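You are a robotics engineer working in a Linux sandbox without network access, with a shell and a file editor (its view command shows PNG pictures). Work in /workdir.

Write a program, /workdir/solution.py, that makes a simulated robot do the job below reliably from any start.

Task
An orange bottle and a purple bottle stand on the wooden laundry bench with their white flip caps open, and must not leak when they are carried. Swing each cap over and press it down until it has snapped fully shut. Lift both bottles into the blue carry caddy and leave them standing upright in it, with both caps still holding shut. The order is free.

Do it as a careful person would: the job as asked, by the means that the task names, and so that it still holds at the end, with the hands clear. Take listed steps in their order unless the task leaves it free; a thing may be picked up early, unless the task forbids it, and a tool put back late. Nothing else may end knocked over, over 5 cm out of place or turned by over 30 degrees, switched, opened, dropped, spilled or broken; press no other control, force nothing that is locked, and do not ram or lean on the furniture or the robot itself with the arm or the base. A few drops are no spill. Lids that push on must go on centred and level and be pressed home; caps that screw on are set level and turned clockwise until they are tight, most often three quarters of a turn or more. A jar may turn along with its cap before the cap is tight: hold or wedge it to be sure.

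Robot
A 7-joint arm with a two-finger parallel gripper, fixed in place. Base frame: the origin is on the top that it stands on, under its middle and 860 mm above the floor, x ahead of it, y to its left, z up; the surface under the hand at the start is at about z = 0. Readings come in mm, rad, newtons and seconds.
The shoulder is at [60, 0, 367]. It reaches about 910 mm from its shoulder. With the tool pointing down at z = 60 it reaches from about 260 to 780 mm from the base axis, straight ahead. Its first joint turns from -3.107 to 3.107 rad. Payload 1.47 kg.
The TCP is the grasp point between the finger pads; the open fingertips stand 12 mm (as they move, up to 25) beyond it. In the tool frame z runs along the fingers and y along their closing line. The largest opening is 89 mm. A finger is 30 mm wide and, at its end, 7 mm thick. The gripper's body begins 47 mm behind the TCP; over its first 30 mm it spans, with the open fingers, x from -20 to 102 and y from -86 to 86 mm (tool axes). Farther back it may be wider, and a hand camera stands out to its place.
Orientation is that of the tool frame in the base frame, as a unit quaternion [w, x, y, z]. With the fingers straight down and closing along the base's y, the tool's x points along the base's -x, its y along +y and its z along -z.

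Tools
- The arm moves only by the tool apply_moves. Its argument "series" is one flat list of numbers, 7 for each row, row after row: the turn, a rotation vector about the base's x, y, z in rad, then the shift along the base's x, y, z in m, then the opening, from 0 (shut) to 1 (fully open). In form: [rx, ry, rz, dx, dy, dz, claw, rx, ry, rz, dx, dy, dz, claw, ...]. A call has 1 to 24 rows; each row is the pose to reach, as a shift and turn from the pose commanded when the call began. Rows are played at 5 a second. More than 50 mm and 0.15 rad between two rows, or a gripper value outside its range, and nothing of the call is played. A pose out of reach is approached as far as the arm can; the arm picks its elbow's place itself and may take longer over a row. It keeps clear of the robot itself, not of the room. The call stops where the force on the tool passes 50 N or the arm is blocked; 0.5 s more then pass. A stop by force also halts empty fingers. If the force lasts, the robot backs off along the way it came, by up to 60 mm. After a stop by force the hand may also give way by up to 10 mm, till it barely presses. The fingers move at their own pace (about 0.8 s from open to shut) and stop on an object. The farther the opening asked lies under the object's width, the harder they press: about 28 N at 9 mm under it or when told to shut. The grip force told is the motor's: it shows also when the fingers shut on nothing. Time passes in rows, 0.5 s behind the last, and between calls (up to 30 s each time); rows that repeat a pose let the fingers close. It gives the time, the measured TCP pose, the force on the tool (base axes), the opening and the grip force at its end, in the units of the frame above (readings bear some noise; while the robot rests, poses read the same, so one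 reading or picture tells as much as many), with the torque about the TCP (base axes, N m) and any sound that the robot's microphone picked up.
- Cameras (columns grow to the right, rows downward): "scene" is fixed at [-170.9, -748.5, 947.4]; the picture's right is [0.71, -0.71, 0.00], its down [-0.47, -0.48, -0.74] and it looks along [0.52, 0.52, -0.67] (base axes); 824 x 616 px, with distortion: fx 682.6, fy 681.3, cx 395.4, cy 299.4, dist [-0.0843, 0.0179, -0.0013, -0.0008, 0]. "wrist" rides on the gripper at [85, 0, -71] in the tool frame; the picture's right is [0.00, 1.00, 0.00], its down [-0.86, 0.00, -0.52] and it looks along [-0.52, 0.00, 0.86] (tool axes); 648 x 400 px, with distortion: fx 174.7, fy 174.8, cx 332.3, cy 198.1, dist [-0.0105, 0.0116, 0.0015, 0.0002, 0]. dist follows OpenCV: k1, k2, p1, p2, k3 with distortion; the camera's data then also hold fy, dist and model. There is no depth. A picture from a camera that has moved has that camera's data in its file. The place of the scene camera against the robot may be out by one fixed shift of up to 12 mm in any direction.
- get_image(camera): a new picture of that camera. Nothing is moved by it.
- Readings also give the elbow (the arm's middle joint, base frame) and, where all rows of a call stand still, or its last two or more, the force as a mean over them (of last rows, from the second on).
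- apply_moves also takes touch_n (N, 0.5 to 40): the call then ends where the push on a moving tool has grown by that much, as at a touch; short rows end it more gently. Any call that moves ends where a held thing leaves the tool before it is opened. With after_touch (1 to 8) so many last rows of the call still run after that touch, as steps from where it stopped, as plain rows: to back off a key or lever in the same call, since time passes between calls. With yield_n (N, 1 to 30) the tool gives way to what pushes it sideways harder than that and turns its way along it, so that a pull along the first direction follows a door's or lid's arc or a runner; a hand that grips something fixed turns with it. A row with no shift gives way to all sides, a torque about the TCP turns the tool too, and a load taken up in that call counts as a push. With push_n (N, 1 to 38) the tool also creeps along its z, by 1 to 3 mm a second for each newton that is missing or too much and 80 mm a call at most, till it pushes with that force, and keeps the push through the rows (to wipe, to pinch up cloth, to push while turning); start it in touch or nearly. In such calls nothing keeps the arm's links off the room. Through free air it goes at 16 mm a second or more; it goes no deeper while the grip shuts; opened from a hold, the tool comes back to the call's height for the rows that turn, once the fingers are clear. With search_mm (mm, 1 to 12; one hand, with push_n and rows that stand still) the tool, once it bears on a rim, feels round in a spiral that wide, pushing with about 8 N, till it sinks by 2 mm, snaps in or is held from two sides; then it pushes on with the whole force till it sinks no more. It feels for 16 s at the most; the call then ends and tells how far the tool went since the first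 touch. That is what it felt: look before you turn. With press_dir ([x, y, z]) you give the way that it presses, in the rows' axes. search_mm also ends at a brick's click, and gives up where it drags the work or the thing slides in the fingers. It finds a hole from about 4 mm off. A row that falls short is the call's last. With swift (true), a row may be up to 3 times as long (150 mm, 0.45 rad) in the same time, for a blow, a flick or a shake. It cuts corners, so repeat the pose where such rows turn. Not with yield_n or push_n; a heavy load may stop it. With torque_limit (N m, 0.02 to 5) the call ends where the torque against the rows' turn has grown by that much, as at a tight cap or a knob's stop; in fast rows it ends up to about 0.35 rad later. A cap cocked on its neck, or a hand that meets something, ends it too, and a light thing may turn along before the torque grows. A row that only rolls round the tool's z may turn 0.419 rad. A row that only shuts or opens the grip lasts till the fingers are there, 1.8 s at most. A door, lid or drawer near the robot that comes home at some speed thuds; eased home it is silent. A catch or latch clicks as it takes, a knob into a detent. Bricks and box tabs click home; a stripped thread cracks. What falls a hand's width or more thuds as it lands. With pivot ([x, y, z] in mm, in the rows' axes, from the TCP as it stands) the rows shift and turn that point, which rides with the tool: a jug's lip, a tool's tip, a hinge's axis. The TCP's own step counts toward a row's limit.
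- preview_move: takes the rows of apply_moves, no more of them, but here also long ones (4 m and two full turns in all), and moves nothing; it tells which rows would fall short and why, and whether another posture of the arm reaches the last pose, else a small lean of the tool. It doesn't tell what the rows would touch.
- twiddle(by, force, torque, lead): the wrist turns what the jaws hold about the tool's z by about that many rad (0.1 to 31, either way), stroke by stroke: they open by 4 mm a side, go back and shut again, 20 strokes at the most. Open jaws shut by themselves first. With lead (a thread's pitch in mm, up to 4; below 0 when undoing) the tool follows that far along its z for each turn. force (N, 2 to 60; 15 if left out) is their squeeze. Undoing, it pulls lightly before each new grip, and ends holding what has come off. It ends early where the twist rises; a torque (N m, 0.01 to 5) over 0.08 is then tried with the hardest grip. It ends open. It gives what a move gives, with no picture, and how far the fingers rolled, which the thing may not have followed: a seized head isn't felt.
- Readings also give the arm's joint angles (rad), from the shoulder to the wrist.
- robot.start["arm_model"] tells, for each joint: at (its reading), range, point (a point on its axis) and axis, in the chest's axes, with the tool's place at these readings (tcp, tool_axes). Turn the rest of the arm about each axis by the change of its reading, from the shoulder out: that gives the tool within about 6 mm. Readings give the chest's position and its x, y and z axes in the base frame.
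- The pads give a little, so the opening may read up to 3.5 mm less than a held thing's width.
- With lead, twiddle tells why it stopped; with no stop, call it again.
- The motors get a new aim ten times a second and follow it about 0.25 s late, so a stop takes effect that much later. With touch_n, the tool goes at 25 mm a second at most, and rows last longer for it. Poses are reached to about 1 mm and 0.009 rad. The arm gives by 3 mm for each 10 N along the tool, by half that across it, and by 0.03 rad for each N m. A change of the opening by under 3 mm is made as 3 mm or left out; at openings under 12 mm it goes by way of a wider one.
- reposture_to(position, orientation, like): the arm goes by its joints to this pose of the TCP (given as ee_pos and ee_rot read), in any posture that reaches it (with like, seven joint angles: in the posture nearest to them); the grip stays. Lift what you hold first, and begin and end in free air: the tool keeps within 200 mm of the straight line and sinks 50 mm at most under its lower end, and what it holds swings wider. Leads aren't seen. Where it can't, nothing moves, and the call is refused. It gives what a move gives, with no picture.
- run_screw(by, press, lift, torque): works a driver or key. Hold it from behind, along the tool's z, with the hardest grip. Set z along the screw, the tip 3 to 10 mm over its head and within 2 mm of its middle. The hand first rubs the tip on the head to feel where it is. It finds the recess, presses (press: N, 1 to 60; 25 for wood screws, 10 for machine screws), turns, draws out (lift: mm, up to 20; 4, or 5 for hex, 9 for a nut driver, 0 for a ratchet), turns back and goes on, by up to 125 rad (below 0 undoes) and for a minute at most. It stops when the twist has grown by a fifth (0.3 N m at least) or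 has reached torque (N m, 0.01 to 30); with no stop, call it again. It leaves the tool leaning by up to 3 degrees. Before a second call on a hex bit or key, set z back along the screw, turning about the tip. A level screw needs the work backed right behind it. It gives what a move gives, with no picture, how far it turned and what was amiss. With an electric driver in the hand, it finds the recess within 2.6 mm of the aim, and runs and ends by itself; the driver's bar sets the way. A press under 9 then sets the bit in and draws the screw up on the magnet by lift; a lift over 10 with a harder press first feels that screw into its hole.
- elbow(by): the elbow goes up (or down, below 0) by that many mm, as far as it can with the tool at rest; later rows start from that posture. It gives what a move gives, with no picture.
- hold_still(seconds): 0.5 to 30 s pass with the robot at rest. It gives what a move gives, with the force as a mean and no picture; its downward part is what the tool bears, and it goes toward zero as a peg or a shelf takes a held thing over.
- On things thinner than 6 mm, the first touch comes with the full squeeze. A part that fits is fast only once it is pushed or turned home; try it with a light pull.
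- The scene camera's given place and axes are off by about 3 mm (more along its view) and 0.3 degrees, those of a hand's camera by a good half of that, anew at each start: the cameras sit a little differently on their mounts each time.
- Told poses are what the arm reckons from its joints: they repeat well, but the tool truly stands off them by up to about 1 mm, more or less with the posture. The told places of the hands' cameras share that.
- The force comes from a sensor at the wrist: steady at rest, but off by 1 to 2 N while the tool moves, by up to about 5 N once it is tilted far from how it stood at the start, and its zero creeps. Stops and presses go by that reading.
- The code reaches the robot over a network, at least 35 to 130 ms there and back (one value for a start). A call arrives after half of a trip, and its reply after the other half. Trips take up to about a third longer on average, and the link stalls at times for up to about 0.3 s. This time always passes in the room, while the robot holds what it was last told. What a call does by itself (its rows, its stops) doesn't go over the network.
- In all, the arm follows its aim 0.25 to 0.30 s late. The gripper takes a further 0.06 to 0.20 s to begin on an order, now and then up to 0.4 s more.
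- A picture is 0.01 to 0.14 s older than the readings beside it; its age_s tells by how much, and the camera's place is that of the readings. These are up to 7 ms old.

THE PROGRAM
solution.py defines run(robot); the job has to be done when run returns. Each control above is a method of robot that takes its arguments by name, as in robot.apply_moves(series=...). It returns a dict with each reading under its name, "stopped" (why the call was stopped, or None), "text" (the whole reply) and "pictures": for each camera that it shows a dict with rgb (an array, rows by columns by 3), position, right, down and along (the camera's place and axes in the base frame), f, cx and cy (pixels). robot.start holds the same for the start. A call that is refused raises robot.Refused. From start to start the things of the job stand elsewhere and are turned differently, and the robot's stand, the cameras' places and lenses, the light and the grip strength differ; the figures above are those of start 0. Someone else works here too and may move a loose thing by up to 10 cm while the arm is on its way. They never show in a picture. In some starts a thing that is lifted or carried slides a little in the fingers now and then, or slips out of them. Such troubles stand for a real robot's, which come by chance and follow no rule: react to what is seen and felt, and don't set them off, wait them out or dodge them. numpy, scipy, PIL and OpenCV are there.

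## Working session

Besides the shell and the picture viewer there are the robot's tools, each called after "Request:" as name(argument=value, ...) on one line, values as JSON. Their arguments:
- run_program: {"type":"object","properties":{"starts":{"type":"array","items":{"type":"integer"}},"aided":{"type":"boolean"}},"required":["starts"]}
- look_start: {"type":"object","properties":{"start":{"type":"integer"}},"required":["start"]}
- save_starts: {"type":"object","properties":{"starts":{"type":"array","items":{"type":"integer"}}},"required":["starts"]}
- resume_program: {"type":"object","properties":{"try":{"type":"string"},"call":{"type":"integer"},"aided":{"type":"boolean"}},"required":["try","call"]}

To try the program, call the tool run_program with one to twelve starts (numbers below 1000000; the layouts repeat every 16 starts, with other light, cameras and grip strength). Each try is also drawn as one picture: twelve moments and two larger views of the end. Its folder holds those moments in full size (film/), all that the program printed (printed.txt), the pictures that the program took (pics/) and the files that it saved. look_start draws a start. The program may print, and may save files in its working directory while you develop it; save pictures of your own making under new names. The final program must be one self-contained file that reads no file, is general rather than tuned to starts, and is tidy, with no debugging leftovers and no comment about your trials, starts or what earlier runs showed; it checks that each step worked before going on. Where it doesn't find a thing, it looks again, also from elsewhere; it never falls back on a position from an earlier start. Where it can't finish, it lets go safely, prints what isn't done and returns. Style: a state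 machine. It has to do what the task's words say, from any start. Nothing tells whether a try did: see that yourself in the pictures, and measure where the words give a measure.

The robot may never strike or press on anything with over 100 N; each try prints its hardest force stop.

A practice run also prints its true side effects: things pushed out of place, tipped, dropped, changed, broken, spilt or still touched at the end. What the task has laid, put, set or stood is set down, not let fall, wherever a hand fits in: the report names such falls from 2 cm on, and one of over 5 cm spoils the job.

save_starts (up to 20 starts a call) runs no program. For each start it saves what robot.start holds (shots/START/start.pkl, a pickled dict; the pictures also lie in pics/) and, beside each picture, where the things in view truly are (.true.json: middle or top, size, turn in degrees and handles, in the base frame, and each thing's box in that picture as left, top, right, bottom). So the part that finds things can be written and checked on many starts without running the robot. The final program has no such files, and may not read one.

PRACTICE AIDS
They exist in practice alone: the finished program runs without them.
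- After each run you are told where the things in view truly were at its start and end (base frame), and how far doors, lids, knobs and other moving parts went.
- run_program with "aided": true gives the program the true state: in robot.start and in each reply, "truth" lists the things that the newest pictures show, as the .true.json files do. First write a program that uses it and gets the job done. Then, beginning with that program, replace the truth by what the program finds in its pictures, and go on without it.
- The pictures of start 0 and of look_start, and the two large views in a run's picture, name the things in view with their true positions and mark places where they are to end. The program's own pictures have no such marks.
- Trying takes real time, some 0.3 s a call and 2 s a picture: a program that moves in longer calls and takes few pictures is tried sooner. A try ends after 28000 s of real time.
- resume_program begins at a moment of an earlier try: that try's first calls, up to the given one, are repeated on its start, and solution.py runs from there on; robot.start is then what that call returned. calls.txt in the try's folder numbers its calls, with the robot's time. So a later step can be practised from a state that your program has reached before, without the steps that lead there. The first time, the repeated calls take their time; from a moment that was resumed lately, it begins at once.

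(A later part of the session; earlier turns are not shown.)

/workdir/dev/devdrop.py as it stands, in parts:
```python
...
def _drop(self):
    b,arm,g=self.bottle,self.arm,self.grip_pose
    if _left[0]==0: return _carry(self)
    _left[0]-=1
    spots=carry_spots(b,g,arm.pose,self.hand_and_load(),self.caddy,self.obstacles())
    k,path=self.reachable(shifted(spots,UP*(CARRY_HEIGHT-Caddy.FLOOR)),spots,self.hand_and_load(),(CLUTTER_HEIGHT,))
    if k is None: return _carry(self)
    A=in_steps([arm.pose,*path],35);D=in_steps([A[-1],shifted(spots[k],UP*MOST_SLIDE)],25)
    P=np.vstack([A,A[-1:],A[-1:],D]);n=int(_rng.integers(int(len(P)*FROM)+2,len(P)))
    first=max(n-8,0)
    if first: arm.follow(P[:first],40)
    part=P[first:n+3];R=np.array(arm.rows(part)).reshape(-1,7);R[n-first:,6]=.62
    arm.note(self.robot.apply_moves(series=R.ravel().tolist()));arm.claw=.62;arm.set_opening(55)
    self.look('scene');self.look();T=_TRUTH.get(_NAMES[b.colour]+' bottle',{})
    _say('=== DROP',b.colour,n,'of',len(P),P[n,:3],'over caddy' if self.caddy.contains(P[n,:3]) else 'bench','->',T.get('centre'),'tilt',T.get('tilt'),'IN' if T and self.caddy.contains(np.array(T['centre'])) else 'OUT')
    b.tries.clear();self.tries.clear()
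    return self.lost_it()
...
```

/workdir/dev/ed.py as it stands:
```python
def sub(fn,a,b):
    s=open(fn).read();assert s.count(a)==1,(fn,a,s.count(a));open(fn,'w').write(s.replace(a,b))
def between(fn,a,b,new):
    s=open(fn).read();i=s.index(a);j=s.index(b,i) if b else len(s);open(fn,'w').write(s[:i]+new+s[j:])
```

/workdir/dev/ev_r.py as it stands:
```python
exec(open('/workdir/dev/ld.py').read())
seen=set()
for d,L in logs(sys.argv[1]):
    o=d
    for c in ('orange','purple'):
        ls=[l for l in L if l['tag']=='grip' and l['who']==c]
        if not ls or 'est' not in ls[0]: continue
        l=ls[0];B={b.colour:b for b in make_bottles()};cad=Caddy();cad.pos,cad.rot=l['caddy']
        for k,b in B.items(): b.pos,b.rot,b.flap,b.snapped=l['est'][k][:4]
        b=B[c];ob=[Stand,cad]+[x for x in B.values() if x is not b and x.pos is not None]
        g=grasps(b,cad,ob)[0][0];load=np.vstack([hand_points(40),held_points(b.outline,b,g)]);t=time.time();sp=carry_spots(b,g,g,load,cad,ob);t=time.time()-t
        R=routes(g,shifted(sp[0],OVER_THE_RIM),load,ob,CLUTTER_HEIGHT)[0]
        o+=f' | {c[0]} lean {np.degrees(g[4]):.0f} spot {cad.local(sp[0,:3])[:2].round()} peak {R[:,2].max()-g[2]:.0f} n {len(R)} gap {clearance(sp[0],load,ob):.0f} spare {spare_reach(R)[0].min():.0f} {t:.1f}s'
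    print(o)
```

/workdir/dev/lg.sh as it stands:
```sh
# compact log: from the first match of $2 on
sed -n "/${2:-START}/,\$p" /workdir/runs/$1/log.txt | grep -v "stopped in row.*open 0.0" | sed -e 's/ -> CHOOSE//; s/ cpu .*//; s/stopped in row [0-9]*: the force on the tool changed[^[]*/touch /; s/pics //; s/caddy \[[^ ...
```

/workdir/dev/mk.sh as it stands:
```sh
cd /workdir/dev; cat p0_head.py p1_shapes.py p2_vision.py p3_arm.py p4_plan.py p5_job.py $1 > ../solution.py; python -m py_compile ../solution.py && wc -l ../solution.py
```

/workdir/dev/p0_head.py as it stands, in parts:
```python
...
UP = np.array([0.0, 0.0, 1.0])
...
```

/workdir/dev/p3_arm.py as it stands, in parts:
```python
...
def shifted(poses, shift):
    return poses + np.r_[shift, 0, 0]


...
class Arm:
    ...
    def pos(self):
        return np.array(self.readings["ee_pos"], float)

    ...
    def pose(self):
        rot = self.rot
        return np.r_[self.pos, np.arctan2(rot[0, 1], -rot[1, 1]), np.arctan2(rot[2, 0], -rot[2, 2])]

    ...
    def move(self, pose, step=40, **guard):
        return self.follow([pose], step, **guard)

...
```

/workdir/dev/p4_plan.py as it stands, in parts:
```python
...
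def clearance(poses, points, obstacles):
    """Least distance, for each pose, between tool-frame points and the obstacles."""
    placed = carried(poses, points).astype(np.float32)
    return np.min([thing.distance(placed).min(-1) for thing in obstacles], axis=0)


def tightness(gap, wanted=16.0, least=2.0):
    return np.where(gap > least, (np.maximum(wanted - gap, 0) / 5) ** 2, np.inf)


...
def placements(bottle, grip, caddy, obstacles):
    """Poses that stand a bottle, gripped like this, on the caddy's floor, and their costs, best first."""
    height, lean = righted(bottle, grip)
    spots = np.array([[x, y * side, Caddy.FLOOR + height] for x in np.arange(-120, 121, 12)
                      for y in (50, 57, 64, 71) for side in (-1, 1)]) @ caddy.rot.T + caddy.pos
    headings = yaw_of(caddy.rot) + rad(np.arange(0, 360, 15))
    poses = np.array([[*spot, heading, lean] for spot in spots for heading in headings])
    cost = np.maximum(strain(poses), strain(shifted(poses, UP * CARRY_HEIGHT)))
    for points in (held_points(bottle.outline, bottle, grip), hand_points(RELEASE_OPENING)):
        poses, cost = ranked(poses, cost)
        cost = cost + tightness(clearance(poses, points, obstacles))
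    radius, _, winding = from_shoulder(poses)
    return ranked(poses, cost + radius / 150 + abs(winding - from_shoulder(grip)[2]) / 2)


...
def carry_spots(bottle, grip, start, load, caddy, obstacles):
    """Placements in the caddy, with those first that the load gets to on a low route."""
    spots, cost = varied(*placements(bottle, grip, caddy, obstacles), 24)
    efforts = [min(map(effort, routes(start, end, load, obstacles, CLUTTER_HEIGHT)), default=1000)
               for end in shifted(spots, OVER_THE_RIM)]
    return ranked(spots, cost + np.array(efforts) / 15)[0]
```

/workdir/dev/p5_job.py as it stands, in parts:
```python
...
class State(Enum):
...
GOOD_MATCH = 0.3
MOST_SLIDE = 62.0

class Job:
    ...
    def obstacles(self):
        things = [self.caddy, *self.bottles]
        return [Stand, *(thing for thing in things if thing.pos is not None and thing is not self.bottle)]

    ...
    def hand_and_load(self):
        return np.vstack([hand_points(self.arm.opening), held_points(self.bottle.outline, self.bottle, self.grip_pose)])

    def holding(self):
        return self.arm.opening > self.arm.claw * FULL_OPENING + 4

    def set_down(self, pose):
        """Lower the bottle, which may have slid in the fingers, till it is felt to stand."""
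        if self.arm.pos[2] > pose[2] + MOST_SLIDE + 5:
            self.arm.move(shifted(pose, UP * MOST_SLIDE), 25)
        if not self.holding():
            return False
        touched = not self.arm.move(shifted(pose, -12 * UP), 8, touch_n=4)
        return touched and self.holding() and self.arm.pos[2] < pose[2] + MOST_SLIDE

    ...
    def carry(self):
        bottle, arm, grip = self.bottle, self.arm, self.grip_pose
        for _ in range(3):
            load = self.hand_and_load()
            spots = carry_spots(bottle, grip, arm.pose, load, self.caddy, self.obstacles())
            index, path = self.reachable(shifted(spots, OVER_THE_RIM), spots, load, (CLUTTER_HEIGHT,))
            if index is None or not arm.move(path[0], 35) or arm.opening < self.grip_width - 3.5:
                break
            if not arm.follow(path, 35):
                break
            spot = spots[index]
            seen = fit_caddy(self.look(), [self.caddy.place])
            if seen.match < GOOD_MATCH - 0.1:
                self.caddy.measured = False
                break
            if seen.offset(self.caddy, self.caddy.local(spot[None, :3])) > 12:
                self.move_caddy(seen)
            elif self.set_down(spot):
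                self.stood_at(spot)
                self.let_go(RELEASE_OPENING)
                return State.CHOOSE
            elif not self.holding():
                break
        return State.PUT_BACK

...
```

```bash
cd /workdir/runs; for d in 00[7-9]* 01[0-5]*; do echo "== $d"; grep -B2 -E "^[0-9.]+ (CARRY|PUT_BACK)" $d/log.txt | grep -v "^--" | sed -e 's/ cpu .*//; s/stopped in row [0-9]*: the force on the tool changed[^[]*/touch /; s/pics //; s/caddy \[[^]]*\] [-0-9.]* err/cerr/; s/  */ /g' | grep -E "touch|CARRY|PUT_BACK|stopped" | cut -c1-130; done 2>&1 | head -150
```

```text
== 007_start12
63.1 GRIP [9, 10] lean -20 orange [375.8 86.1 66. ] yaw 54 flap 0 up snapped err [-2.2 -0.9] -0 -> CARRY
74.8 touch [] z 112.2 F [0.6, 0.0, -1.8] open 40.0
77.7 CARRY [11] lean -20 cerr [0. 2.4] -0.3 orange [701.7 64.2 70. ] yaw 90 flap 0 up snapped -> CHOOSE
95.7 GRIP [14, 15] lean -10 purple [550.1 36.5 61. ] yaw 52 flap 0 up snapped err [-2.9 -1.5] 3 -> CARRY
108.2 touch [] z 101.8 F [0.0, 0.3, -1.4] open 39.7
111.3 CARRY [16] lean -11 cerr [0. 2.4] -0.3 purple [702.2 -55.2 65. ] yaw -60 flap 0 up snapped -> CHOOSE
== 007_start3
72.0 GRIP [9, 10] lean -20 orange [430.2 -63. 66. ] yaw 77 flap 0 up snapped err [ 0.2 -0. ] 5 -> CARRY
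84.5 touch [] z 112.4 F [-0.2, 0.4, -2.6] open 40.1
87.3 CARRY [11] lean -20 cerr [2. 3.2] 0.0 orange [703.8 65.3 70. ] yaw 90 flap 0 up snapped -> CHOOSE
106.2 GRIP [14, 15] lean -10 purple [536.2 87.4 61. ] yaw -53 flap 0 up snapped err [0.2 0.4] 1 -> CARRY
117.1 touch [] z 108.5 F [-0.3, 0.5, -1.7] open 35.3
120.2 CARRY [16] lean -10 cerr [2. 3.2] 0.0 purple [704.1 -55.5 65. ] yaw -60 flap 0 up snapped -> CHOOSE
== 008_start1
62.3 GRIP [9, 10] lean -20 orange [363.7 162.6 66. ] yaw -166 flap 0 up snapped err [-1.3 0.6] 0 -> CARRY
68.9 stopped in row 19: the held thing left the tool; the commanded pose is ['heard: thud'] z 280.7 F [0.0, -0.3, -0.2] open 23.7
68.9 CARRY [] lean -20 cerr [1.1 3.2] 0.2 orange [363.7 162.6 66. ] yaw -166 flap 0 up snapped -> PUT_BACK
71.6 PUT_BACK [] lean -20 -> CHOOSE
123.7 GRIP [18, 19] lean -20 purple [280. -97.4 61. ] yaw -64 flap 0 up snapped err [0. 1.6] -1 -> CARRY
126.1 CARRY [] lean -20 cerr [1.1 1.9] 0.4 purple [280. -97.4 61. ] yaw -64 flap 0 up snapped -> PUT_BACK
131.2 touch [] z 110.1 F [0.0, -0.2, -2.3] open 33.6
134.5 PUT_BACK [] lean -20 purple [280. -97.4 61. ] yaw -64 flap 0 up snapped err [0. 1.6] -1 -> CHOOSE
153.8 GRIP [22, 23] lean -10 purple [277.2 -90.6 61. ] yaw -62 flap 0 up snapped err [0.2 2.4] 1 -> CARRY
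167.8 touch [] z 102.1 F [-0.3, -0.2, -1.7] open 39.6
170.7 CARRY [24] lean -10 cerr [1.1 1.4] 0.4 purple [598.4 94.1 65. ] yaw 58 flap 0 up snapped -> CHOOSE
== 008_start14
65.6 GRIP [9, 10] lean 30 orange [572.1 70.9 66. ] yaw 36 flap 0 up snapped err [1.1 1.9] -3 -> CARRY
76.5 touch [] z 111.9 F [0.3, -0.2, -1.9] open 40.0
79.7 CARRY [11] lean 30 cerr [2.2 4.7] 0.0 orange [753.8 73.6 70. ] yaw -45 flap 0 up snapped -> CHOOSE
97.3 GRIP [14, 15] lean -20 purple [465.2 -76.5 61. ] yaw -32 flap 0 up snapped err [ 1.2 -0.5] 1 -> CARRY
108.1 touch [] z 101.8 F [-0.1, -0.5, -1.7] open 39.6
111.2 CARRY [16] lean -20 cerr [2.2 4.7] 0.0 purple [766.2 -47.1 65. ] yaw -120 flap 0 up snapped -> CHOOSE
== 008_start15
65.9 GRIP [9, 10] lean -20 orange [ 233.8 -101.5 66. ] yaw 162 flap 0 up snapped err [-1.2 1.5] 1 -> CARRY
80.3 touch [] z 115.6 F [0.1, 0.0, -2.0] open 40.0
83.5 CARRY [11] lean -19 cerr [-0.7 4.2] -0.7 orange [690.9 57.7 70. ] yaw -97 flap 0 up snapped -> CHOOSE
103.6 GRIP [14, 15] lean -20 purple [ 515.4 -111.1 61. ] yaw 59 flap 0 up snapped err [-1.6 -1.1] -4 -> CARRY
117.4 touch [] z 101.9 F [0.2, 0.7, -2.4] open 39.7
120.6 CARRY [16] lean -20 cerr [-0.7 4.2] -0.7 purple [720.3 -53. 65. ] yaw -97 flap 0 up snapped -> CHOOSE
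== 008_start20
61.1 GRIP [9, 10] lean 10 orange [306.1 69.8 66. ] yaw 6 flap 0 up snapped err [-1.9 0.8] 4 -> CARRY
74.5 touch [] z 124.4 F [-0.3, 0.1, -2.0] open 40.0
77.7 CARRY [11] lean 10 cerr [-0.8 4.5] 0.1 orange [ 739.2 -109.8 70. ] yaw -35 flap 0 up snapped -> CHOOSE
94.7 GRIP [14, 15] lean 20 purple [395.6 -21.1 61. ] yaw 141 flap 0 up snapped err [-0.4 1.9] 1 -> CARRY
96.7 stopped in row 6: the held thing left the tool; the commanded pose is ['heard: thud'] z 254.8 F [-0.2, 0.3, -0.2] open 23.7
96.7 CARRY [] lean 20 cerr [-0.8 4.5] 0.1 purple [395.6 -21.1 61. ] yaw 141 flap 0 up snapped -> PUT_BACK
99.5 PUT_BACK [] lean 20 -> CHOOSE
215.7 GRIP [32, 33] lean 40 purple [431.9 -78.5 61. ] yaw 122 flap 0 up snapped err [-0.1 0.5] 3 -> CARRY
227.6 touch [] z 102.1 F [0.1, 0.3, -0.4] open 39.6
230.8 CARRY [34] lean 40 cerr [-0.1 4.9] 0.4 purple [747.7 -13.5 65. ] yaw 175 flap 0 up snapped -> CHOOSE
== 008_start23
77.1 GRIP [9, 10] lean -20 orange [235.6 74.9 66. ] yaw 16 flap 0 up snapped err [ 2.6 -2.1] 1 -> CARRY
82.9 stopped in row 14: the held thing left the tool; the commanded pose is ['heard: thud'] z 338.2 F [0.3, 1.1, -0.5] open 23.9
82.9 CARRY [] lean -20 cerr [ 3.2 -0.6] -0.1 orange [235.6 74.9 66. ] yaw 16 flap 0 up snapped -> PUT_BACK
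85.6 PUT_BACK [] lean -20 -> CHOOSE
442.7 GRIP [117, 118] lean 30 purple [488.9 -0.7 61. ] yaw -58 flap 0 up snapped err [-0.1 -1.7] 2 -> CARRY
453.1 touch [] z 102.9 F [0.0, 1.0, -1.6] open 39.9
456.0 CARRY [119] lean 30 cerr [ 2. -0.2] -0.5 purple [794.2 19.5 65. ] yaw -58 flap 0 up snapped -> CHOOSE
== 008_start5
72.8 GRIP [10, 11] lean 30 orange [270.4 98.2 66. ] yaw 115 flap 0 up snapped err [-2.6 -0.8] -1 -> CARRY
74.2 stopped in row 4: the held thing left the tool; the commanded pose is [] z 213.3 F [-1.0, -0.3, -0.3] open 24.0
74.2 CARRY [] lean 30 cerr [-1.5 3.9] 0.3 orange [270.4 98.2 66. ] yaw 115 flap 0 up snapped -> PUT_BACK
77.2 PUT_BACK [] lean 30 -> CHOOSE
122.5 GRIP [17, 18] lean 30 orange [269.8 100.2 66. ] yaw 116 flap 0 up snapped err [-2.2 -0.8] 0 -> CARRY
136.0 touch [] z 111.8 F [0.2, -0.2, -2.1] open 40.0
138.8 CARRY [19] lean 30 cerr [-1.3 3.9] 0.3 orange [774.9 -28.4 70. ] yaw 45 flap 0 up snapped -> CHOOSE
== 008_start6
63.2 GRIP [9, 10] lean -20 orange [382.4 178.1 66. ] yaw 83 flap 0 up snapped err [ 0.4 -0.9] -2 -> CARRY
77.7 touch [] z 112.7 F [-0.2, -0.1, -1.8] open 40.0
80.6 CARRY [11] lean -20 cerr [0.8 0. ] 0.0 orange [652.5 -51.9 70. ] yaw -60 flap 0 up snapped -> CHOOSE
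98.1 GRIP [14, 15] lean -20 purple [295.4 -19. 61. ] yaw -19 flap 0 up snapped err [-1.6 -1. ] 4 -> CARRY
109.6 touch [] z 102.1 F [0.1, 0.0, -1.9] open 39.6
112.5 CARRY [16] lean -20 cerr [0.8 0. ] 0.0 purple [653. 62. 65.] yaw 60 flap 0 up snapped -> CHOOSE
== 008_start8
64.5 GRIP [9, 10] lean -20 orange [366.6 70.8 66. ] yaw 178 flap 0 up snapped err [-0.4 0.8] 1 -> CARRY
76.7 touch [] z 112.6 F [-0.2, 0.0, -1.4] open 40.0
79.6 CARRY [11] lean -20 cerr [1.8 4.8] 0.0 orange [653.8 -47.3 70. ] yaw 120 flap 0 up snapped -> CHOOSE
98.3 GRIP [14, 15] lean -20 purple [321.7 -81.8 61. ] yaw 26 flap 0 up snapped err [0.7 0.2] 2 -> CARRY
110.8 touch [] z 102.5 F [-0.5, 0.3, -1.8] open 39.2
113.7 CARRY [16] lean -20 cerr [1.8 4.8] 0.0 purple [653.8 66.4 65. ] yaw 60 flap 0 up snapped -> CHOOSE
== 009_start6
328.5 GRIP [44, 45] lean -20 orange [347.9 82.6 66. ] yaw -19 flap 0 up snapped err [-1.1 -1.4] 3 -> CARRY
338.6 touch [] z 111.5 F [0.1, -0.2, -1.9] open 40.0
341.4 CARRY [46] lean -20 cerr [2. 1.] -0.2 orange [659.1 -53.5 70. ] yaw -59 flap 0 up snapped -> CHOOSE
358.4 GRIP [49, 50] lean -20 purple [295.5 -19. 61. ] yaw -19 flap 0 up snapped err [-0.5 -1. ] 4 -> CARRY
368.9 touch [] z 102.3 F [0.3, 0.1, -2.0] open 39.6
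372.0 CARRY [51] lean -20 cerr [2. 1.] -0.2 purple [657.1 60.2 65. ] yaw 61 flap 0 up snapped -> CHOOSE
== 009_start8
380.7 GRIP [54, 55] lean -20 orange [467.1 94.7 66. ] yaw -31 flap 0 up snapped err [-0.9 1.7] 3 -> CARRY
390.6 touch [] z 112.5 F [-0.2, -0.3, -1.6] open 40.0
393.5 CARRY [56] lean -20 cerr [1.1 1.5] 0.3 orange [653.2 -51.4 70. ] yaw -60 flap 0 up snapped -> CHOOSE
413.1 GRIP [59, 60] lean -20 purple [320.9 -82. 61. ] yaw 27 flap 0 up snapped err [-0.1 0. ] 3 -> CARRY
423.7 touch [] z 102.4 F [-0.7, -0.1, -1.8] open 39.6
426.6 CARRY [61] lean -20 cerr [1.1 1.5] 0.3 purple [652.6 63.3 65. ] yaw 60 flap 0 up snapped -> CHOOSE
== 010_start0
64.7 GRIP [9, 10] lean -20 orange [ 174.1 -186.9 66. ] yaw 165 flap 0 up snapped err [-0.9 0.1] 2 -> CARRY
74.8 touch [] z 111.9 F [0.2, 0.0, -2.5] open 40.1
77.7 CARRY [11] lean -20 cerr [1.6 3.5] 0.0 orange [ 443.7 -395.8 70. ] yaw -155 flap 0 up snapped -> CHOOSE
96.2 GRIP [14, 15] lean -10 purple [ 323.3 -327.5 61. ] yaw 80 flap 0 up snapped err [-0.7 2.5] 1 -> CARRY
105.7 touch [] z 102.6 F [-0.2, 0.0, -1.6] open 38.9
108.5 CARRY [16] lean -10 cerr [1.6 3.5] 0.0 purple [ 374.5 -494. 65. ] yaw 85 flap 0 up snapped -> CHOOSE
== 010_start2
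65.6 GRIP [9, 10] lean -20 orange [441.3 166.9 66. ] yaw -74 flap 0 up snapped err [ 1.3 -1.1] 1 -> CARRY
74.9 touch [] z 112.3 F [0.4, -0.5, -2.1] open 40.0
77.8 CARRY [11] lean -20 cerr [2.7 2.8] 0.0 orange [654.2 64.4 70. ] yaw -105 flap 0 up snapped -> CHOOSE
96.5 GRIP [14, 15] lean -20 purple [468. -5.9 61. ] yaw -64 flap 0 up snapped err [-1. 0.1] -2 -> CARRY
105.3 touch [] z 101.8 F [0.3, -0.6, -1.9] open 40.0
108.2 CARRY [16] lean -20 cerr [2.7 2.8] 0.0 purple [655.1 -48.7 65. ] yaw -60 flap 0 up snapped -> CHOOSE
== 010_start23
74.2 GRIP [9, 10] lean -20 orange [233.1 75. 66. ] yaw 17 flap 0 up snapped err [ 0.1 -2. ] 2 -> CARRY
85.8 touch [] z 111.7 F [0.0, 0.9, -1.8] open 39.9
88.7 CARRY [11] lean -20 cerr [ 3.3 -1. ] -0.4 orange [783.9 10.8 70. ] yaw 123 flap 0 up snapped -> CHOOSE
108.5 GRIP [14, 15] lean 30 purple [497.3 -5.2 61. ] yaw -60 flap 0 up snapped err [ 0.3 -2.2] -1 -> CARRY
119.2 touch [] z 101.9 F [-0.3, -0.8, -0.3] open 39.9
122.4 CARRY [16] lean 30 cerr [ 3.3 -1. ] -0.4 purple [ 789.4 -102.8 65. ] yaw 48 flap 0 up snapped -> CHOOSE
== 010_start4
64.7 GRIP [9, 10] lean 10 orange [307.7 69.4 66. ] yaw 5 flap 0 up snapped err [-0.3 0.4] 2 -> CARRY
75.9 touch [] z 112.1 F [-0.2, 0.0, -1.5] open 39.9
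78.8 CARRY [11] lean 10 cerr [0.8 1.6] -0.4 orange [ 739.7 -111.2 70. ] yaw -36 flap 0 up snapped -> CHOOSE
97.3 GRIP [14, 15] lean 40 purple [395.8 -22.2 61. ] yaw 139 flap 0 up snapped err [ 1.8 -1.2] 0 -> CARRY
107.6 touch [] z 101.8 F [-0.4, 0.1, -0.1] open 39.3
110.8 CARRY [16] lean 40 cerr [0.8 1.6] -0.4 purple [751.4 7.2 65. ] yaw 174 flap 0 up snapped -> CHOOSE
== 010_start5
70.6 GRIP [9, 10] lean 30 orange [271. 98.6 66. ] yaw 115 flap 0 up snapped err [-2. -0.4] -1 -> CARRY
78.0 stopped in row 7: the held thing left the tool; the commanded pose is ['heard: thud'] z 175.1 F [0.5, -0.3, -0.4] open 24.0
78.0 CARRY [11] lean 30 cerr [-2.2 4.4] 0.3 orange [271. 98.6 66. ] yaw 115 flap 0 up snapped -> PUT_BACK
81.3 PUT_BACK [] lean 30 -> CHOOSE
== 010_start7
72.2 GRIP [11, 12] lean -20 orange [232.2 76.9 66. ] yaw 15 flap 0 up snapped err [-0.8 -0.1] 0 -> CARRY
84.1 touch [] z 112.7 F [0.4, 0.2, -1.1] open 40.0
86.9 CARRY [13] lean -20 cerr [0.6 1.2] -0.2 orange [781.6 12.9 70. ] yaw 123 flap 0 up snapped -> CHOOSE
105.6 GRIP [16, 17] lean 30 purple [497.3 -3.4 61. ] yaw -60 flap 0 up snapped err [ 0.3 -0.4] 0 -> CARRY
116.9 touch [] z 102.1 F [-0.2, -0.2, -0.9] open 40.0
119.7 CARRY [18] lean 30 cerr [0.6 1.2] -0.2 purple [ 786.9 -100.6 65. ] yaw 48 flap 0 up snapped -> CHOOSE
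== 011_start5
grep: 011_start5/log.txt: No such file or directory
== 012_start5
grep: 012_start5/log.txt: No such file or directory
== 013_start5
grep: 013_start5/log.txt: No such file or directory
== 014_start21
66.1 GRIP [9, 10] lean -20 orange [272.3 98.6 66. ] yaw 117 flap 0 up snapped err [-0.7 -0.4] 1 -> CARRY
78.0 touch [] z 112.3 F [0.2, -0.2, -1.8] open 39.9
80.8 CARRY [11] lean -20 cerr [1.2 4.1] 0.0 orange [777. 99.2 70. ] yaw 135 flap 0 up snapped -> CHOOSE
107.0 GRIP [14, 15] lean 30 purple [747.2 239.6 61. ] yaw -56 flap 0 up snapped err [0.2 0.6] 2 -> CARRY
118.1 touch [] z 101.8 F [0.0, 0.1, -2.3] open 39.9
121.0 CARRY [16] lean 30 cerr [1.2 4.1] 0.0 purple [789.1 -28.5 65. ] yaw 60 flap 0 up snapped -> CHOOSE
== 014_start5
67.7 GRIP [9, 10] lean -20 orange [271.8 98. 66. ] yaw 116 flap 0 up snapped err [-1.2 -1. ] -0 -> CARRY
```

```bash
cd /workdir/dev; export OPENBLAS_NUM_THREADS=1; python - <<'E'
from ed import *
sub('p4_plan.py','cost = cost + tightness(clearance(poses, points, obstacles))\n    radius','cost = cost + 2 * tightness(clearance(poses, points, obstacles))\n    radius')
sub('p5_job.py','MOST_SLIDE = 62.0','FEELING_HEIGHT, MOST_SLIDE = 60.0, 25.0')
sub('p5_job.py','''        if self.arm.pos[2] > pose[2] + MOST_SLIDE + 5:
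            self.arm.move(shifted(pose, UP * MOST_SLIDE), 25)''','''        if self.arm.pos[2] > pose[2] + FEELING_HEIGHT + 5:
            self.arm.move(shifted(pose, UP * FEELING_HEIGHT), 25)''')
sub('p5_job.py','''        bottle, arm, grip = self.bottle, self.arm, self.grip_pose
        for _ in range(3):
            load = self.hand_and_load()
            spots = carry_spots(bottle, grip, arm.pose, load, self.caddy, self.obstacles())
''','''        bottle, arm, grip = self.bottle, self.arm, self.grip_pose
        blocked = 0
        for _ in range(3):
            load = self.hand_and_load()
            spots = carry_spots(bottle, grip, arm.pose, load, self.caddy, self.obstacles())[blocked:]
''')
sub('p5_job.py','''            elif not self.holding():
                break
        return State.PUT_BACK''','''            elif self.holding():
                blocked += 1
            else:
                break
        return State.PUT_BACK''')
sub('devdrop.py','UP*MOST_SLIDE','UP*FEELING_HEIGHT')
E
python ev_r.py '007* 008* 010* 016*'; sh mk.sh "devlog.py devdrop.py"
```

```text
007_start12 | o lean -20 spot [-108.   57.] peak 162 n 23 gap 17 spare 49 1.3s | p lean -10 spot [-108.  -64.] peak 162 n 29 gap 14 spare 39 0.9s
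007_start3 | o lean -20 spot [-108.  -57.] peak 153 n 23 gap 17 spare 52 1.3s | p lean -10 spot [-108.  -64.] peak 162 n 29 gap 14 spare 36 0.9s
008_start1 | o lean -20 spot [-108.   57.] peak 153 n 23 gap 17 spare 102 1.3s | p lean -20 spot [36. 57.] peak 174 n 23 gap 18 spare 55 1.3s
008_start14 | o lean 30 spot [-108.   64.] peak 153 n 23 gap 13 spare 86 0.9s | p lean -20 spot [-96. -57.] peak 153 n 23 gap 18 spare 39 0.5s
008_start15 | o lean -20 spot [-108.   57.] peak 153 n 29 gap 16 spare 52 1.2s | p lean -20 spot [-96. -57.] peak 153 n 23 gap 18 spare 38 0.8s
008_start20 | o lean 10 spot [108.  57.] peak 153 n 23 gap 12 spare 45 0.8s | p lean 40 spot [-12.  57.] peak 153 n 23 gap 15 spare 177 0.8s
008_start23 | o lean -20 spot [-108.   57.] peak 153 n 23 gap 17 spare 30 0.5s | p lean -20 spot [ 96. -57.] peak 174 n 29 gap 18 spare 20 0.5s
008_start5 | o lean -20 spot [-108.   57.] peak 153 n 23 gap 17 spare 21 0.7s
008_start6 | o lean -20 spot [-108.   57.] peak 153 n 23 gap 17 spare 55 1.3s | p lean -20 spot [-108.   64.] peak 153 n 29 gap 11 spare 40 1.1s
008_start8 | o lean -20 spot [-108.   57.] peak 153 n 23 gap 17 spare 53 1.3s | p lean -20 spot [-108.   57.] peak 186 n 29 gap 18 spare 47 1.2s
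010_start0 | o lean -20 spot [108. -57.] peak 162 n 29 gap 17 spare 121 1.4s | p lean -10 spot [ 12. -64.] peak 174 n 29 gap 14 spare 47 1.1s
010_start2 | o lean -20 spot [-108.   57.] peak 153 n 23 gap 16 spare 73 1.2s | p lean -20 spot [-108.  -57.] peak 186 n 29 gap 18 spare 50 1.1s
010_start23 | o lean -20 spot [-108.   57.] peak 153 n 23 gap 17 spare 29 0.5s | p lean -20 spot [-108.  -64.] peak 198 n 29 gap 12 spare 16 0.3s
010_start4 | o lean 10 spot [-108.   57.] peak 153 n 23 gap 12 spare 59 0.8s | p lean 40 spot [-12.  57.] peak 153 n 23 gap 16 spare 175 0.8s
010_start5 | o lean -20 spot [-108.   57.] peak 153 n 23 gap 17 spare 21 0.7s
010_start7 | o lean -20 spot [108. -57.] peak 153 n 23 gap 17 spare 32 0.5s | p lean -20 spot [108.  64.] peak 198 n 29 gap 12 spare 18 0.3s
016_start10 | o lean -20 spot [-108.  -57.] peak 162 n 23 gap 16 spare 50 0.9s | p lean -10 spot [-108.  -64.] peak 153 n 23 gap 13 spare 53 0.7s
016_start11 | o lean 30 spot [-108.   64.] peak 153 n 23 gap 13 spare 89 0.8s | p lean -10 spot [108. -64.] peak 186 n 29 gap 14 spare 30 0.4s
016_start13 | o lean 30 spot [-108.   64.] peak 153 n 29 gap 13 spare 75 0.5s | p lean -20 spot [-120.  -71.] peak 162 n 29 gap 8 spare 17 0.2s
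016_start16 | o lean -20 spot [108. -57.] peak 162 n 29 gap 17 spare 121 1.3s | p lean 40 spot [-12. -57.] peak 174 n 29 gap 16 spare 59 0.9s
016_start18 | o lean -20 spot [-108.   57.] peak 153 n 23 gap 16 spare 72 1.2s | p lean -20 spot [108.  57.] peak 186 n 29 gap 18 spare 50 1.1s
016_start9 | o lean -20 spot [-108.  -57.] peak 162 n 23 gap 17 spare 92 1.4s | p lean -20 spot [108.  57.] peak 153 n 23 gap 18 spare 99 1.2s
1465 ../solution.py
```

```bash
cd /workdir/dev; export OPENBLAS_NUM_THREADS=1; sed -i 's|np.array(efforts) / 15|np.array(efforts) / 10|' p4_plan.py; python ev_r.py '008* 010* 016*' | sed 's/spare [0-9]* [0-9.]*s//g'; sh mk.sh "devlog.py devdrop.py"
```

```text
008_start1 | o lean -20 spot [-108.   57.] peak 153 n 23 gap 17  | p lean -20 spot [36. 57.] peak 174 n 23 gap 18 
008_start14 | o lean 30 spot [-108.   64.] peak 153 n 23 gap 13  | p lean -20 spot [-96. -57.] peak 153 n 23 gap 18 
008_start15 | o lean -20 spot [-108.   57.] peak 153 n 29 gap 16  | p lean -20 spot [-96. -57.] peak 153 n 23 gap 18 
008_start20 | o lean 10 spot [108.  57.] peak 153 n 23 gap 12  | p lean 40 spot [-12.  57.] peak 153 n 23 gap 15 
008_start23 | o lean -20 spot [-108.   57.] peak 153 n 23 gap 17  | p lean -20 spot [108. -64.] peak 153 n 29 gap 12 
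008_start5 | o lean -20 spot [-108.   57.] peak 153 n 23 gap 17 
008_start6 | o lean -20 spot [-108.   57.] peak 153 n 23 gap 17  | p lean -20 spot [-108.   64.] peak 153 n 29 gap 11 
008_start8 | o lean -20 spot [-108.   57.] peak 153 n 23 gap 17  | p lean -20 spot [-108.   64.] peak 153 n 29 gap 11 
010_start0 | o lean -20 spot [108. -57.] peak 162 n 29 gap 17  | p lean -10 spot [ 12. -64.] peak 174 n 29 gap 14 
010_start2 | o lean -20 spot [-108.   57.] peak 153 n 23 gap 16  | p lean -20 spot [-108.  -64.] peak 153 n 29 gap 11 
010_start23 | o lean -20 spot [-108.   57.] peak 153 n 23 gap 17  | p lean -20 spot [-108.  -64.] peak 198 n 29 gap 12 
010_start4 | o lean 10 spot [108.  57.] peak 153 n 23 gap 12  | p lean 40 spot [-12.  57.] peak 153 n 23 gap 16 
010_start5 | o lean -20 spot [-108.   57.] peak 153 n 23 gap 17 
010_start7 | o lean -20 spot [108. -57.] peak 153 n 23 gap 17  | p lean -20 spot [108.  64.] peak 198 n 29 gap 12 
016_start10 | o lean -20 spot [-108.  -57.] peak 162 n 23 gap 16  | p lean -10 spot [-108.  -64.] peak 153 n 23 gap 13 
016_start11 | o lean 30 spot [-108.   64.] peak 153 n 23 gap 13  | p lean -10 spot [108. -64.] peak 186 n 29 gap 14 
016_start13 | o lean 30 spot [-108.   64.] peak 153 n 29 gap 13  | p lean -20 spot [-120.  -71.] peak 162 n 29 gap 8 
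016_start16 | o lean -20 spot [108. -57.] peak 162 n 29 gap 17  | p lean 40 spot [-12. -57.] peak 174 n 29 gap 16 
016_start18 | o lean -20 spot [-108.   57.] peak 153 n 23 gap 16  | p lean -20 spot [108.  64.] peak 153 n 29 gap 11 
016_start9 | o lean -20 spot [-108.  -57.] peak 162 n 23 gap 17  | p lean -20 spot [108.  57.] peak 153 n 23 gap 18 
1465 ../solution.py
```

Request:
run_program(starts=[13,16,10,11,7,2], aided=true)

```text
start 13: the program crashed; ended at 180 s after 136 calls; force stops 0; side effects: brush rinse tipped; brush rinse was dropped, not set down; collar gel was dropped, not set down; collar gel bottle was let fall 12 cm into its place; picture: runs/017_start13/film.png
truly, at the start (base frame, mm): collar gel flip cap middle [420.0, -59.0, 149.0], turned to 70.0 degrees (shut 0.0, open 150.0); brush rinse flip cap middle [326.0, 9.0, 139.0], turned to 70.0 degrees (shut 0.0, open 150.0); collar gel bottle middle [422.0, -44.0, 66.0], turned 172.0 degrees; carry caddy middle [901.0, -47.0, 105.0], turned -175.0 degrees; brush rinse bottle middle [317.0, 21.0, 61.0], turned -143.0 degrees
truly, at the end (base frame, mm): collar gel flip cap middle [780.0, 12.0, 140.0], turned to -0.0 degrees (shut 0.0, open 150.0); brush rinse flip cap middle [595.0, -56.0, 20.0], turned to -0.0 degrees (shut 0.0, open 150.0); collar gel bottle middle [780.0, 12.0, 70.0], turned -180.0 degrees; carry caddy middle [903.0, -44.0, 105.0], turned -175.0 degrees; brush rinse bottle middle [530.0, -49.0, 20.0], turned 84.0 degrees; rechargeable battery middle [590.0, 215.0, 25.0], turned 0.0 degrees; rechargeable battery middle [550.0, 230.0, 25.0], turned 0.0 degrees; mouth guard middle [370.0, 180.0, 5.0], turned 0.0 degrees; rechargeable battery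 middle [630.0, 230.0, 25.0], turned 0.0 degrees; toothbrush middle [392.0, 270.0, 9.0], turned -90.0 degrees; comb middle [180.0, 170.0, 2.0], turned 0.0 degrees; ultraviolet steriliser start button middle [390.0, 357.0, 40.0], slid to -0.0 (shut 0.0, open 3.0)
truly, parts that move: collar gel flip cap turns from 0 (shut) to 150 (open) degrees: 70 at the start, 0 to 70 on the way, -0 at the end; brush rinse flip cap turns from 0 (shut) to 150 (open) degrees: 70 at the start, 0 to 70 on the way, -0 at the end; electric toothbrush head turns from 0 (shut) to 360 (open) degrees: -0 at the start, -0 to -0 on the way, -0 at the end; electric toothbrush button slides from 0 (shut) to 3 (open) mm: -0 at the start, -0 to -0 on the way, -0 at the end; ultraviolet steriliser start button slides from 0 (shut) to 3 (open) mm: -0 at the start, -0 to -0 on the way, -0 at the end; ultraviolet steriliser lid turns from 0 (shut) to 100 (open) degrees: -0 at the start, -0 to -0 on the way, -0 at the end; laundry bench left top drawer slides from 0 (shut) to 390 (open) mm: 0 at the start, 0 to 0 on the way, 0 at the end
Traceback (most recent call last):
  File "solution.py", line 1464, in run
    _run(robot)
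    ~~~~^^^^^^^
  File "solution.py", line 1434, in run
    try: j.run()
         ~~~~~^^
  File "solution.py", line 950, in run
    state = getattr(self, state.name.lower())()
  File "solution.py", line 1416, in g
    try: r=f(self)
           ~^^^^^^
  File "solution.py", line 1299, in drag
    shift = self.stroke(lambda: dragging_strokes(bottle, self.direction, self.obstacles(), views), 8)
  File "solution.py", line 1067, in stroke
    if index is None or second_look and not self.still_there(self.bottle):
                                            ~~~~~~~~~~~~~~~~^^^^^^^^^^^^^
  File "solution.py", line 1014, in still_there
    bottle.views = [bottle.views[0], view]
                    ~~~~~~~~~~~~^^^
IndexError: list index out of range

start 16: the program ran to its end; ended at 235 s after 163 calls; force stops 0; side effects: brush rinse tipped; collar gel was dropped, not set down; brush rinse was dropped, not set down; collar gel bottle was let fall 9 cm into its place; brush rinse bottle was let fall 19 cm into its place; picture: runs/017_start16/film.png
truly, at the start (base frame, mm): collar gel flip cap middle [170.0, -202.0, 149.0], turned to 70.0 degrees (shut 0.0, open 150.0); brush rinse flip cap middle [309.0, -326.0, 139.0], turned to 70.0 degrees (shut 0.0, open 150.0); collar gel bottle middle [175.0, -187.0, 66.0], turned 163.0 degrees; carry caddy middle [498.0, -508.0, 105.0], turned -35.0 degrees; brush rinse bottle middle [324.0, -329.0, 61.0], turned 78.0 degrees
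truly, at the end (base frame, mm): collar gel flip cap middle [442.0, -397.0, 140.0], turned to -0.0 degrees (shut 0.0, open 150.0); brush rinse flip cap middle [646.0, -568.0, 24.0], turned to 0.0 degrees (shut 0.0, open 150.0); collar gel bottle middle [442.0, -397.0, 70.0], turned -157.0 degrees; carry caddy middle [497.0, -508.0, 105.0], turned -35.0 degrees; brush rinse bottle middle [601.0, -521.0, 24.0], turned -136.0 degrees; rechargeable battery middle [499.0, -194.0, 25.0], turned -45.0 degrees; rechargeable battery middle [537.0, -212.0, 25.0], turned -45.0 degrees; electric toothbrush head middle [743.0, -282.0, 205.0], turned to -0.0 degrees (shut 0.0, open 360.0); rechargeable battery middle [481.0, -155.0, 25.0], turned -45.0 degrees; electric toothbrush button middle [740.0, -286.0, 90.0], slid to -0.0 (shut 0.0, open 3.0); electric toothbrush middle [750.0, -275.0, 105.0], turned -45.0 degrees; mouth guard middle [318.0, -64.0, 5.0], turned -45.0 degrees; bobbin middle [728.0, -445.0, 6.0], turned -45.0 degrees; battery charger contact lid middle [619.0, -45.0, 70.0], turned to -0.0 degrees (shut 0.0, open 160.0)
truly, parts that move: collar gel flip cap turns from 0 (shut) to 150 (open) degrees: 70 at the start, 0 to 70 on the way, -0 at the end; brush rinse flip cap turns from 0 (shut) to 150 (open) degrees: 70 at the start, 0 to 70 on the way, 0 at the end; electric toothbrush button slides from 0 (shut) to 3 (open) mm: -0 at the start, -0 to -0 on the way, -0 at the end; electric toothbrush head turns from 0 (shut) to 360 (open) degrees: -0 at the start, -0 to -0 on the way, -0 at the end; battery charger contact lid turns from 0 (shut) to 160 (open) degrees: -0 at the start, -0 to -0 on the way, -0 at the end; ultraviolet steriliser start button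 slides from 0 (shut) to 3 (open) mm: -0 at the start, -0 to -0 on the way, -0 at the end; laundry bench middle top drawer slides from 0 (shut) to 390 (open) mm: 0 at the start, 0 to 0 on the way, 0 at the end; laundry bench left top drawer slides from 0 (shut) to 390 (open) mm: 0 at the start, 0 to 0 on the way, 0 at the end
Not done: the purple bottle is not known to have its cap snapped shut and is not upright.

start 10: the program ran to its end; ended at 265 s after 190 calls; force stops 0; side effects: brush rinse tipped; collar gel tipped; jug was pushed out of place; caddy was pushed out of place; collar gel was dropped, not set down; brush rinse was dropped, not set down; picture: runs/017_start10/film.png
truly, at the start (base frame, mm): collar gel flip cap middle [105.0, -198.0, 149.0], turned to 70.0 degrees (shut 0.0, open 150.0); brush rinse flip cap middle [265.0, -415.0, 139.0], turned to 70.0 degrees (shut 0.0, open 150.0); collar gel bottle middle [119.0, -192.0, 66.0], turned 111.0 degrees; carry caddy middle [577.0, -569.0, 105.0], turned -45.0 degrees; brush rinse bottle middle [270.0, -429.0, 61.0], turned 18.0 degrees
truly, at the end (base frame, mm): brush rinse flip cap middle [736.0, -536.0, 24.0], turned to 0.1 degrees (shut 0.0, open 150.0); collar gel bottle middle [609.0, -622.0, 24.0], turned 38.0 degrees; carry caddy middle [683.0, -597.0, 105.0], turned -52.0 degrees; brush rinse bottle middle [691.0, -489.0, 24.0], turned -136.0 degrees; electric toothbrush head middle [778.0, -318.0, 205.0], turned to -0.0 degrees (shut 0.0, open 360.0); electric toothbrush middle [785.0, -311.0, 105.0], turned -45.0 degrees; thread reel middle [813.0, -530.0, 22.0], turned -45.0 degrees; bobbin middle [806.0, -424.0, 6.0], turned -45.0 degrees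; thread reel middle [863.0, -466.0, 22.0], turned -45.0 degrees; rechargeable battery middle [569.0, -246.0, 25.0], turned -47.0 degrees; rechargeable battery middle [534.0, -230.0, 25.0], turned -45.0 degrees; bobbin winder start button middle [928.0, -415.0, 22.0], slid to -0.0 (shut 0.0, open 3.0); toothbrush charger middle [771.0, -205.0, 21.0], turned -45.0 degrees; bobbin winder spindle middle [962.0, -381.0, 50.0], turned to 0.0 degrees (shut 0.0, open 360.0); bobbin winder middle [926.0, -346.0, 48.0], turned -45.0 degrees; rechargeable battery middle [516.0, -191.0, 25.0], turned -45.0 degrees
truly, parts that move: collar gel flip cap turns from 0 (shut) to 150 (open) degrees: 70 at the start, -0 to 70 on the way, -0 at the end; brush rinse flip cap turns from 0 (shut) to 150 (open) degrees: 70 at the start, 0 to 70 on the way, 0.1 at the end; electric toothbrush head turns from 0 (shut) to 360 (open) degrees: -0 at the start, -0 to -0 on the way, -0 at the end; electric toothbrush button slides from 0 (shut) to 3 (open) mm: -0 at the start, -0 to -0 on the way, -0 at the end; laundry bench middle top drawer slides from 0 (shut) to 390 (open) mm: 0 at the start, 0 to 0 on the way, 0 at the end; ultraviolet steriliser start button slides from 0 (shut) to 3 (open) mm: -0 at the start, -0 to -0 on the way, -0 at the end; laundry bench left top drawer slides from 0 (shut) to 390 (open) mm: 0 at the start, 0 to 0 on the way, 0 at the end; battery charger contact lid turns from 0 (shut) to 160 (open) degrees: -0 at the start, -0 to -0 on the way, -0 at the end
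Not done: the orange bottle is not known to have its cap snapped shut and is not upright.
Not done: the purple bottle is not known to have its cap snapped shut and is not upright.

start 11: the program ran to its end; ended at 247 s after 180 calls; force stops 0; side effects: brush rinse was dropped, not set down; collar gel was dropped, not set down; collar gel bottle was let fall 8 cm into its place; brush rinse bottle was let fall 18 cm into its place; picture: runs/017_start11/film.png
truly, at the start (base frame, mm): collar gel flip cap middle [534.0, 107.0, 149.0], turned to 70.0 degrees (shut 0.0, open 150.0); brush rinse flip cap middle [602.0, -44.0, 139.0], turned to 70.0 degrees (shut 0.0, open 150.0); collar gel bottle middle [548.0, 102.0, 66.0], turned 72.0 degrees; carry caddy middle [860.0, 5.0, 105.0], turned 0.0 degrees; brush rinse bottle middle [611.0, -32.0, 61.0], turned 145.0 degrees; silver dip jar middle [170.0, 590.0, 418.0], turned 12.0 degrees; sonic fluid flip cap middle [75.0, 590.0, 536.0], turned to -0.0 degrees (shut 0.0, open 150.0); sonic fluid bottle middle [75.0, 590.0, 461.0], turned 3.0 degrees; lens fluid bottle middle [0.0, 590.0, 446.0], turned 3.0 degrees; guard tabs jar middle [440.0, 590.0, 418.0], turned 10.0 degrees; wall cupboard left cupboard right door middle [273.0, 341.0, 921.0], turned to 0.0 degrees (shut 0.0, open 92.0)
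truly, at the end (base frame, mm): collar gel flip cap middle [753.0, 73.0, 140.0], turned to -0.0 degrees (shut 0.0, open 150.0); brush rinse flip cap middle [743.0, -41.0, 130.0], turned to -0.0 degrees (shut 0.0, open 150.0); collar gel bottle middle [753.0, 73.0, 70.0], turned -44.0 degrees; carry caddy middle [860.0, 5.0, 105.0], turned 0.0 degrees; brush rinse bottle middle [743.0, -41.0, 65.0], turned -96.0 degrees; electric toothbrush head middle [825.0, 326.0, 205.0], turned to -0.0 degrees (shut 0.0, open 360.0); rechargeable battery middle [630.0, 230.0, 25.0], turned 0.0 degrees; rechargeable battery middle [590.0, 215.0, 25.0], turned 0.0 degrees; electric toothbrush button middle [825.0, 321.0, 90.0], slid to -0.0 (shut 0.0, open 3.0); rechargeable battery middle [550.0, 230.0, 25.0], turned 0.0 degrees; electric toothbrush middle [825.0, 335.0, 105.0], turned 0.0 degrees; bobbin middle [930.0, 200.0, 6.0], turned 0.0 degrees; bobbin middle [920.0, 270.0, 6.0], turned 0.0 degrees; thread reel middle [1000.0, 200.0, 22.0], turned 0.0 degrees; battery charger contact lid middle [570.0, 405.0, 70.0], turned to -0.0 degrees (shut 0.0, open 160.0); toothbrush charger middle [740.0, 400.0, 21.0], turned 0.0 degrees
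truly, parts that move: collar gel flip cap turns from 0 (shut) to 150 (open) degrees: 70 at the start, 0 to 70 on the way, -0 at the end; brush rinse flip cap turns from 0 (shut) to 150 (open) degrees: 70 at the start, 0 to 70 on the way, -0 at the end; sonic fluid flip cap turns from 0 (shut) to 150 (open) degrees: -0 at the start, -0 to -0 on the way, -0 at the end; wall cupboard left cupboard right door turns from 0 (shut) to 92 (open) degrees: 0 at the start, 0 to 0 on the way, 0 at the end; electric toothbrush head turns from 0 (shut) to 360 (open) degrees: -0 at the start, -0 to -0 on the way, -0 at the end; electric toothbrush button slides from 0 (shut) to 3 (open) mm: -0 at the start, -0 to -0 on the way, -0 at the end; laundry bench middle top drawer slides from 0 (shut) to 390 (open) mm: 0 at the start, 0 to 0 on the way, 0 at the end; battery charger contact lid turns from 0 (shut) to 160 (open) degrees: -0 at the start, -0 to -0 on the way, -0 at the end

start 7: the program ran to its end; ended at 275 s after 277 calls; force stops 0; side effects: brush rinse tipped; brush rinse on the floor; collar gel was dropped, not set down; brush rinse was dropped, not set down; collar gel bottle was let fall 8 cm into its place; picture: runs/017_start7/film.png
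truly, at the start (base frame, mm): collar gel flip cap middle [229.0, 92.0, 149.0], turned to 70.0 degrees (shut 0.0, open 150.0); brush rinse flip cap middle [502.0, 9.0, 139.0], turned to 70.0 degrees (shut 0.0, open 150.0); collar gel bottle middle [233.0, 77.0, 66.0], turned 15.0 degrees; carry caddy middle [891.0, -40.0, 105.0], turned 3.0 degrees; brush rinse bottle middle [489.0, 1.0, 61.0], turned -60.0 degrees
truly, at the end (base frame, mm): collar gel flip cap middle [780.0, 13.0, 140.0], turned to -0.0 degrees (shut 0.0, open 150.0); brush rinse flip cap middle [650.0, -162.0, -840.0], turned to 0.0 degrees (shut 0.0, open 150.0); collar gel bottle middle [780.0, 13.0, 70.0], turned 125.0 degrees; carry caddy middle [891.0, -40.0, 105.0], turned 3.0 degrees; brush rinse bottle middle [598.0, -122.0, -840.0], turned 52.0 degrees; electric toothbrush head middle [825.0, 326.0, 205.0], turned to -0.0 degrees (shut 0.0, open 360.0); rechargeable battery middle [630.0, 230.0, 25.0], turned 0.0 degrees; rechargeable battery middle [590.0, 215.0, 25.0], turned 0.0 degrees; electric toothbrush button middle [825.0, 321.0, 90.0], slid to -0.0 (shut 0.0, open 3.0); bobbin middle [930.0, 200.0, 6.0], turned 0.0 degrees; electric toothbrush middle [825.0, 335.0, 105.0], turned 0.0 degrees; thread reel middle [1000.0, 200.0, 22.0], turned 0.0 degrees; bobbin middle [920.0, 270.0, 6.0], turned 0.0 degrees
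truly, parts that move: collar gel flip cap turns from 0 (shut) to 150 (open) degrees: 70 at the start, 0 to 70 on the way, -0 at the end; brush rinse flip cap turns from 0 (shut) to 150 (open) degrees: 70 at the start, 0 to 70 on the way, 0 at the end; electric toothbrush head turns from 0 (shut) to 360 (open) degrees: -0 at the start, -0 to -0 on the way, -0 at the end; electric toothbrush button slides from 0 (shut) to 3 (open) mm: -0 at the start, -0 to -0 on the way, -0 at the end; ultraviolet steriliser start button slides from 0 (shut) to 3 (open) mm: -0 at the start, -0 to -0 on the way, -0 at the end; battery charger contact lid turns from 0 (shut) to 160 (open) degrees: -0 at the start, -0 to -0 on the way, -0 at the end; laundry bench middle top drawer slides from 0 (shut) to 390 (open) mm: 0 at the start, 0 to 0 on the way, 0 at the end; ultrasonic cleaner start button slides from 0 (shut) to 3 (open) mm: -0 at the start, -0 to -0 on the way, -0 at the end
Not done: the purple bottle was not found.

start 2: the program ran to its end; ended at 196 s after 154 calls; force stops 0; side effects: collar gel was dropped, not set down; brush rinse was dropped, not set down; collar gel bottle was let fall 12 cm into its place; brush rinse bottle was let fall 10 cm into its place; picture: runs/017_start2/film.png
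truly, at the start (base frame, mm): collar gel flip cap middle [455.0, 172.0, 149.0], turned to 70.0 degrees (shut 0.0, open 150.0); brush rinse flip cap middle [455.0, -13.0, 139.0], turned to 70.0 degrees (shut 0.0, open 150.0); collar gel bottle middle [440.0, 168.0, 66.0], turned -74.0 degrees; carry caddy middle [760.0, 5.0, 105.0], turned 0.0 degrees; brush rinse bottle middle [469.0, -6.0, 61.0], turned 117.0 degrees
truly, at the end (base frame, mm): collar gel flip cap middle [635.0, 56.0, 140.0], turned to -0.0 degrees (shut 0.0, open 150.0); brush rinse flip cap middle [670.0, -67.0, 130.0], turned to 0.0 degrees (shut 0.0, open 150.0); collar gel bottle middle [635.0, 56.0, 70.0], turned -80.0 degrees; carry caddy middle [760.0, 0.0, 105.0], turned 1.0 degrees; brush rinse bottle middle [670.0, -67.0, 65.0], turned -164.0 degrees; electric toothbrush head middle [725.0, 326.0, 205.0], turned to -0.0 degrees (shut 0.0, open 360.0); rechargeable battery middle [530.0, 230.0, 25.0], turned 0.0 degrees; rechargeable battery middle [490.0, 215.0, 25.0], turned 0.0 degrees; electric toothbrush button middle [725.0, 321.0, 90.0], slid to -0.0 (shut 0.0, open 3.0); rechargeable battery middle [450.0, 230.0, 25.0], turned 0.0 degrees; electric toothbrush middle [725.0, 335.0, 105.0], turned 0.0 degrees; bobbin middle [830.0, 200.0, 6.0], turned 0.0 degrees; bobbin middle [820.0, 270.0, 6.0], turned 0.0 degrees; thread reel middle [900.0, 200.0, 22.0], turned 0.0 degrees; thread reel middle [890.0, 280.0, 22.0], turned 0.0 degrees; toothbrush charger middle [640.0, 400.0, 21.0], turned 0.0 degrees
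truly, parts that move: collar gel flip cap turns from 0 (shut) to 150 (open) degrees: 70 at the start, 0 to 70 on the way, -0 at the end; brush rinse flip cap turns from 0 (shut) to 150 (open) degrees: 70 at the start, 0 to 70 on the way, 0 at the end; electric toothbrush head turns from 0 (shut) to 360 (open) degrees: -0 at the start, -0 to -0 on the way, -0 at the end; electric toothbrush button slides from 0 (shut) to 3 (open) mm: -0 at the start, -0 to -0 on the way, -0 at the end; battery charger contact lid turns from 0 (shut) to 160 (open) degrees: -0 at the start, -0 to -0 on the way, -0 at the end; ultraviolet steriliser start button slides from 0 (shut) to 3 (open) mm: -0 at the start, -0 to -0 on the way, -0 at the end; laundry bench middle top drawer slides from 0 (shut) to 390 (open) mm: 0 at the start, 0 to 0 on the way, 0 at the end; ultraviolet steriliser lid turns from 0 (shut) to 100 (open) degrees: -0 at the start, -0 to -0 on the way, -0 at the end
```

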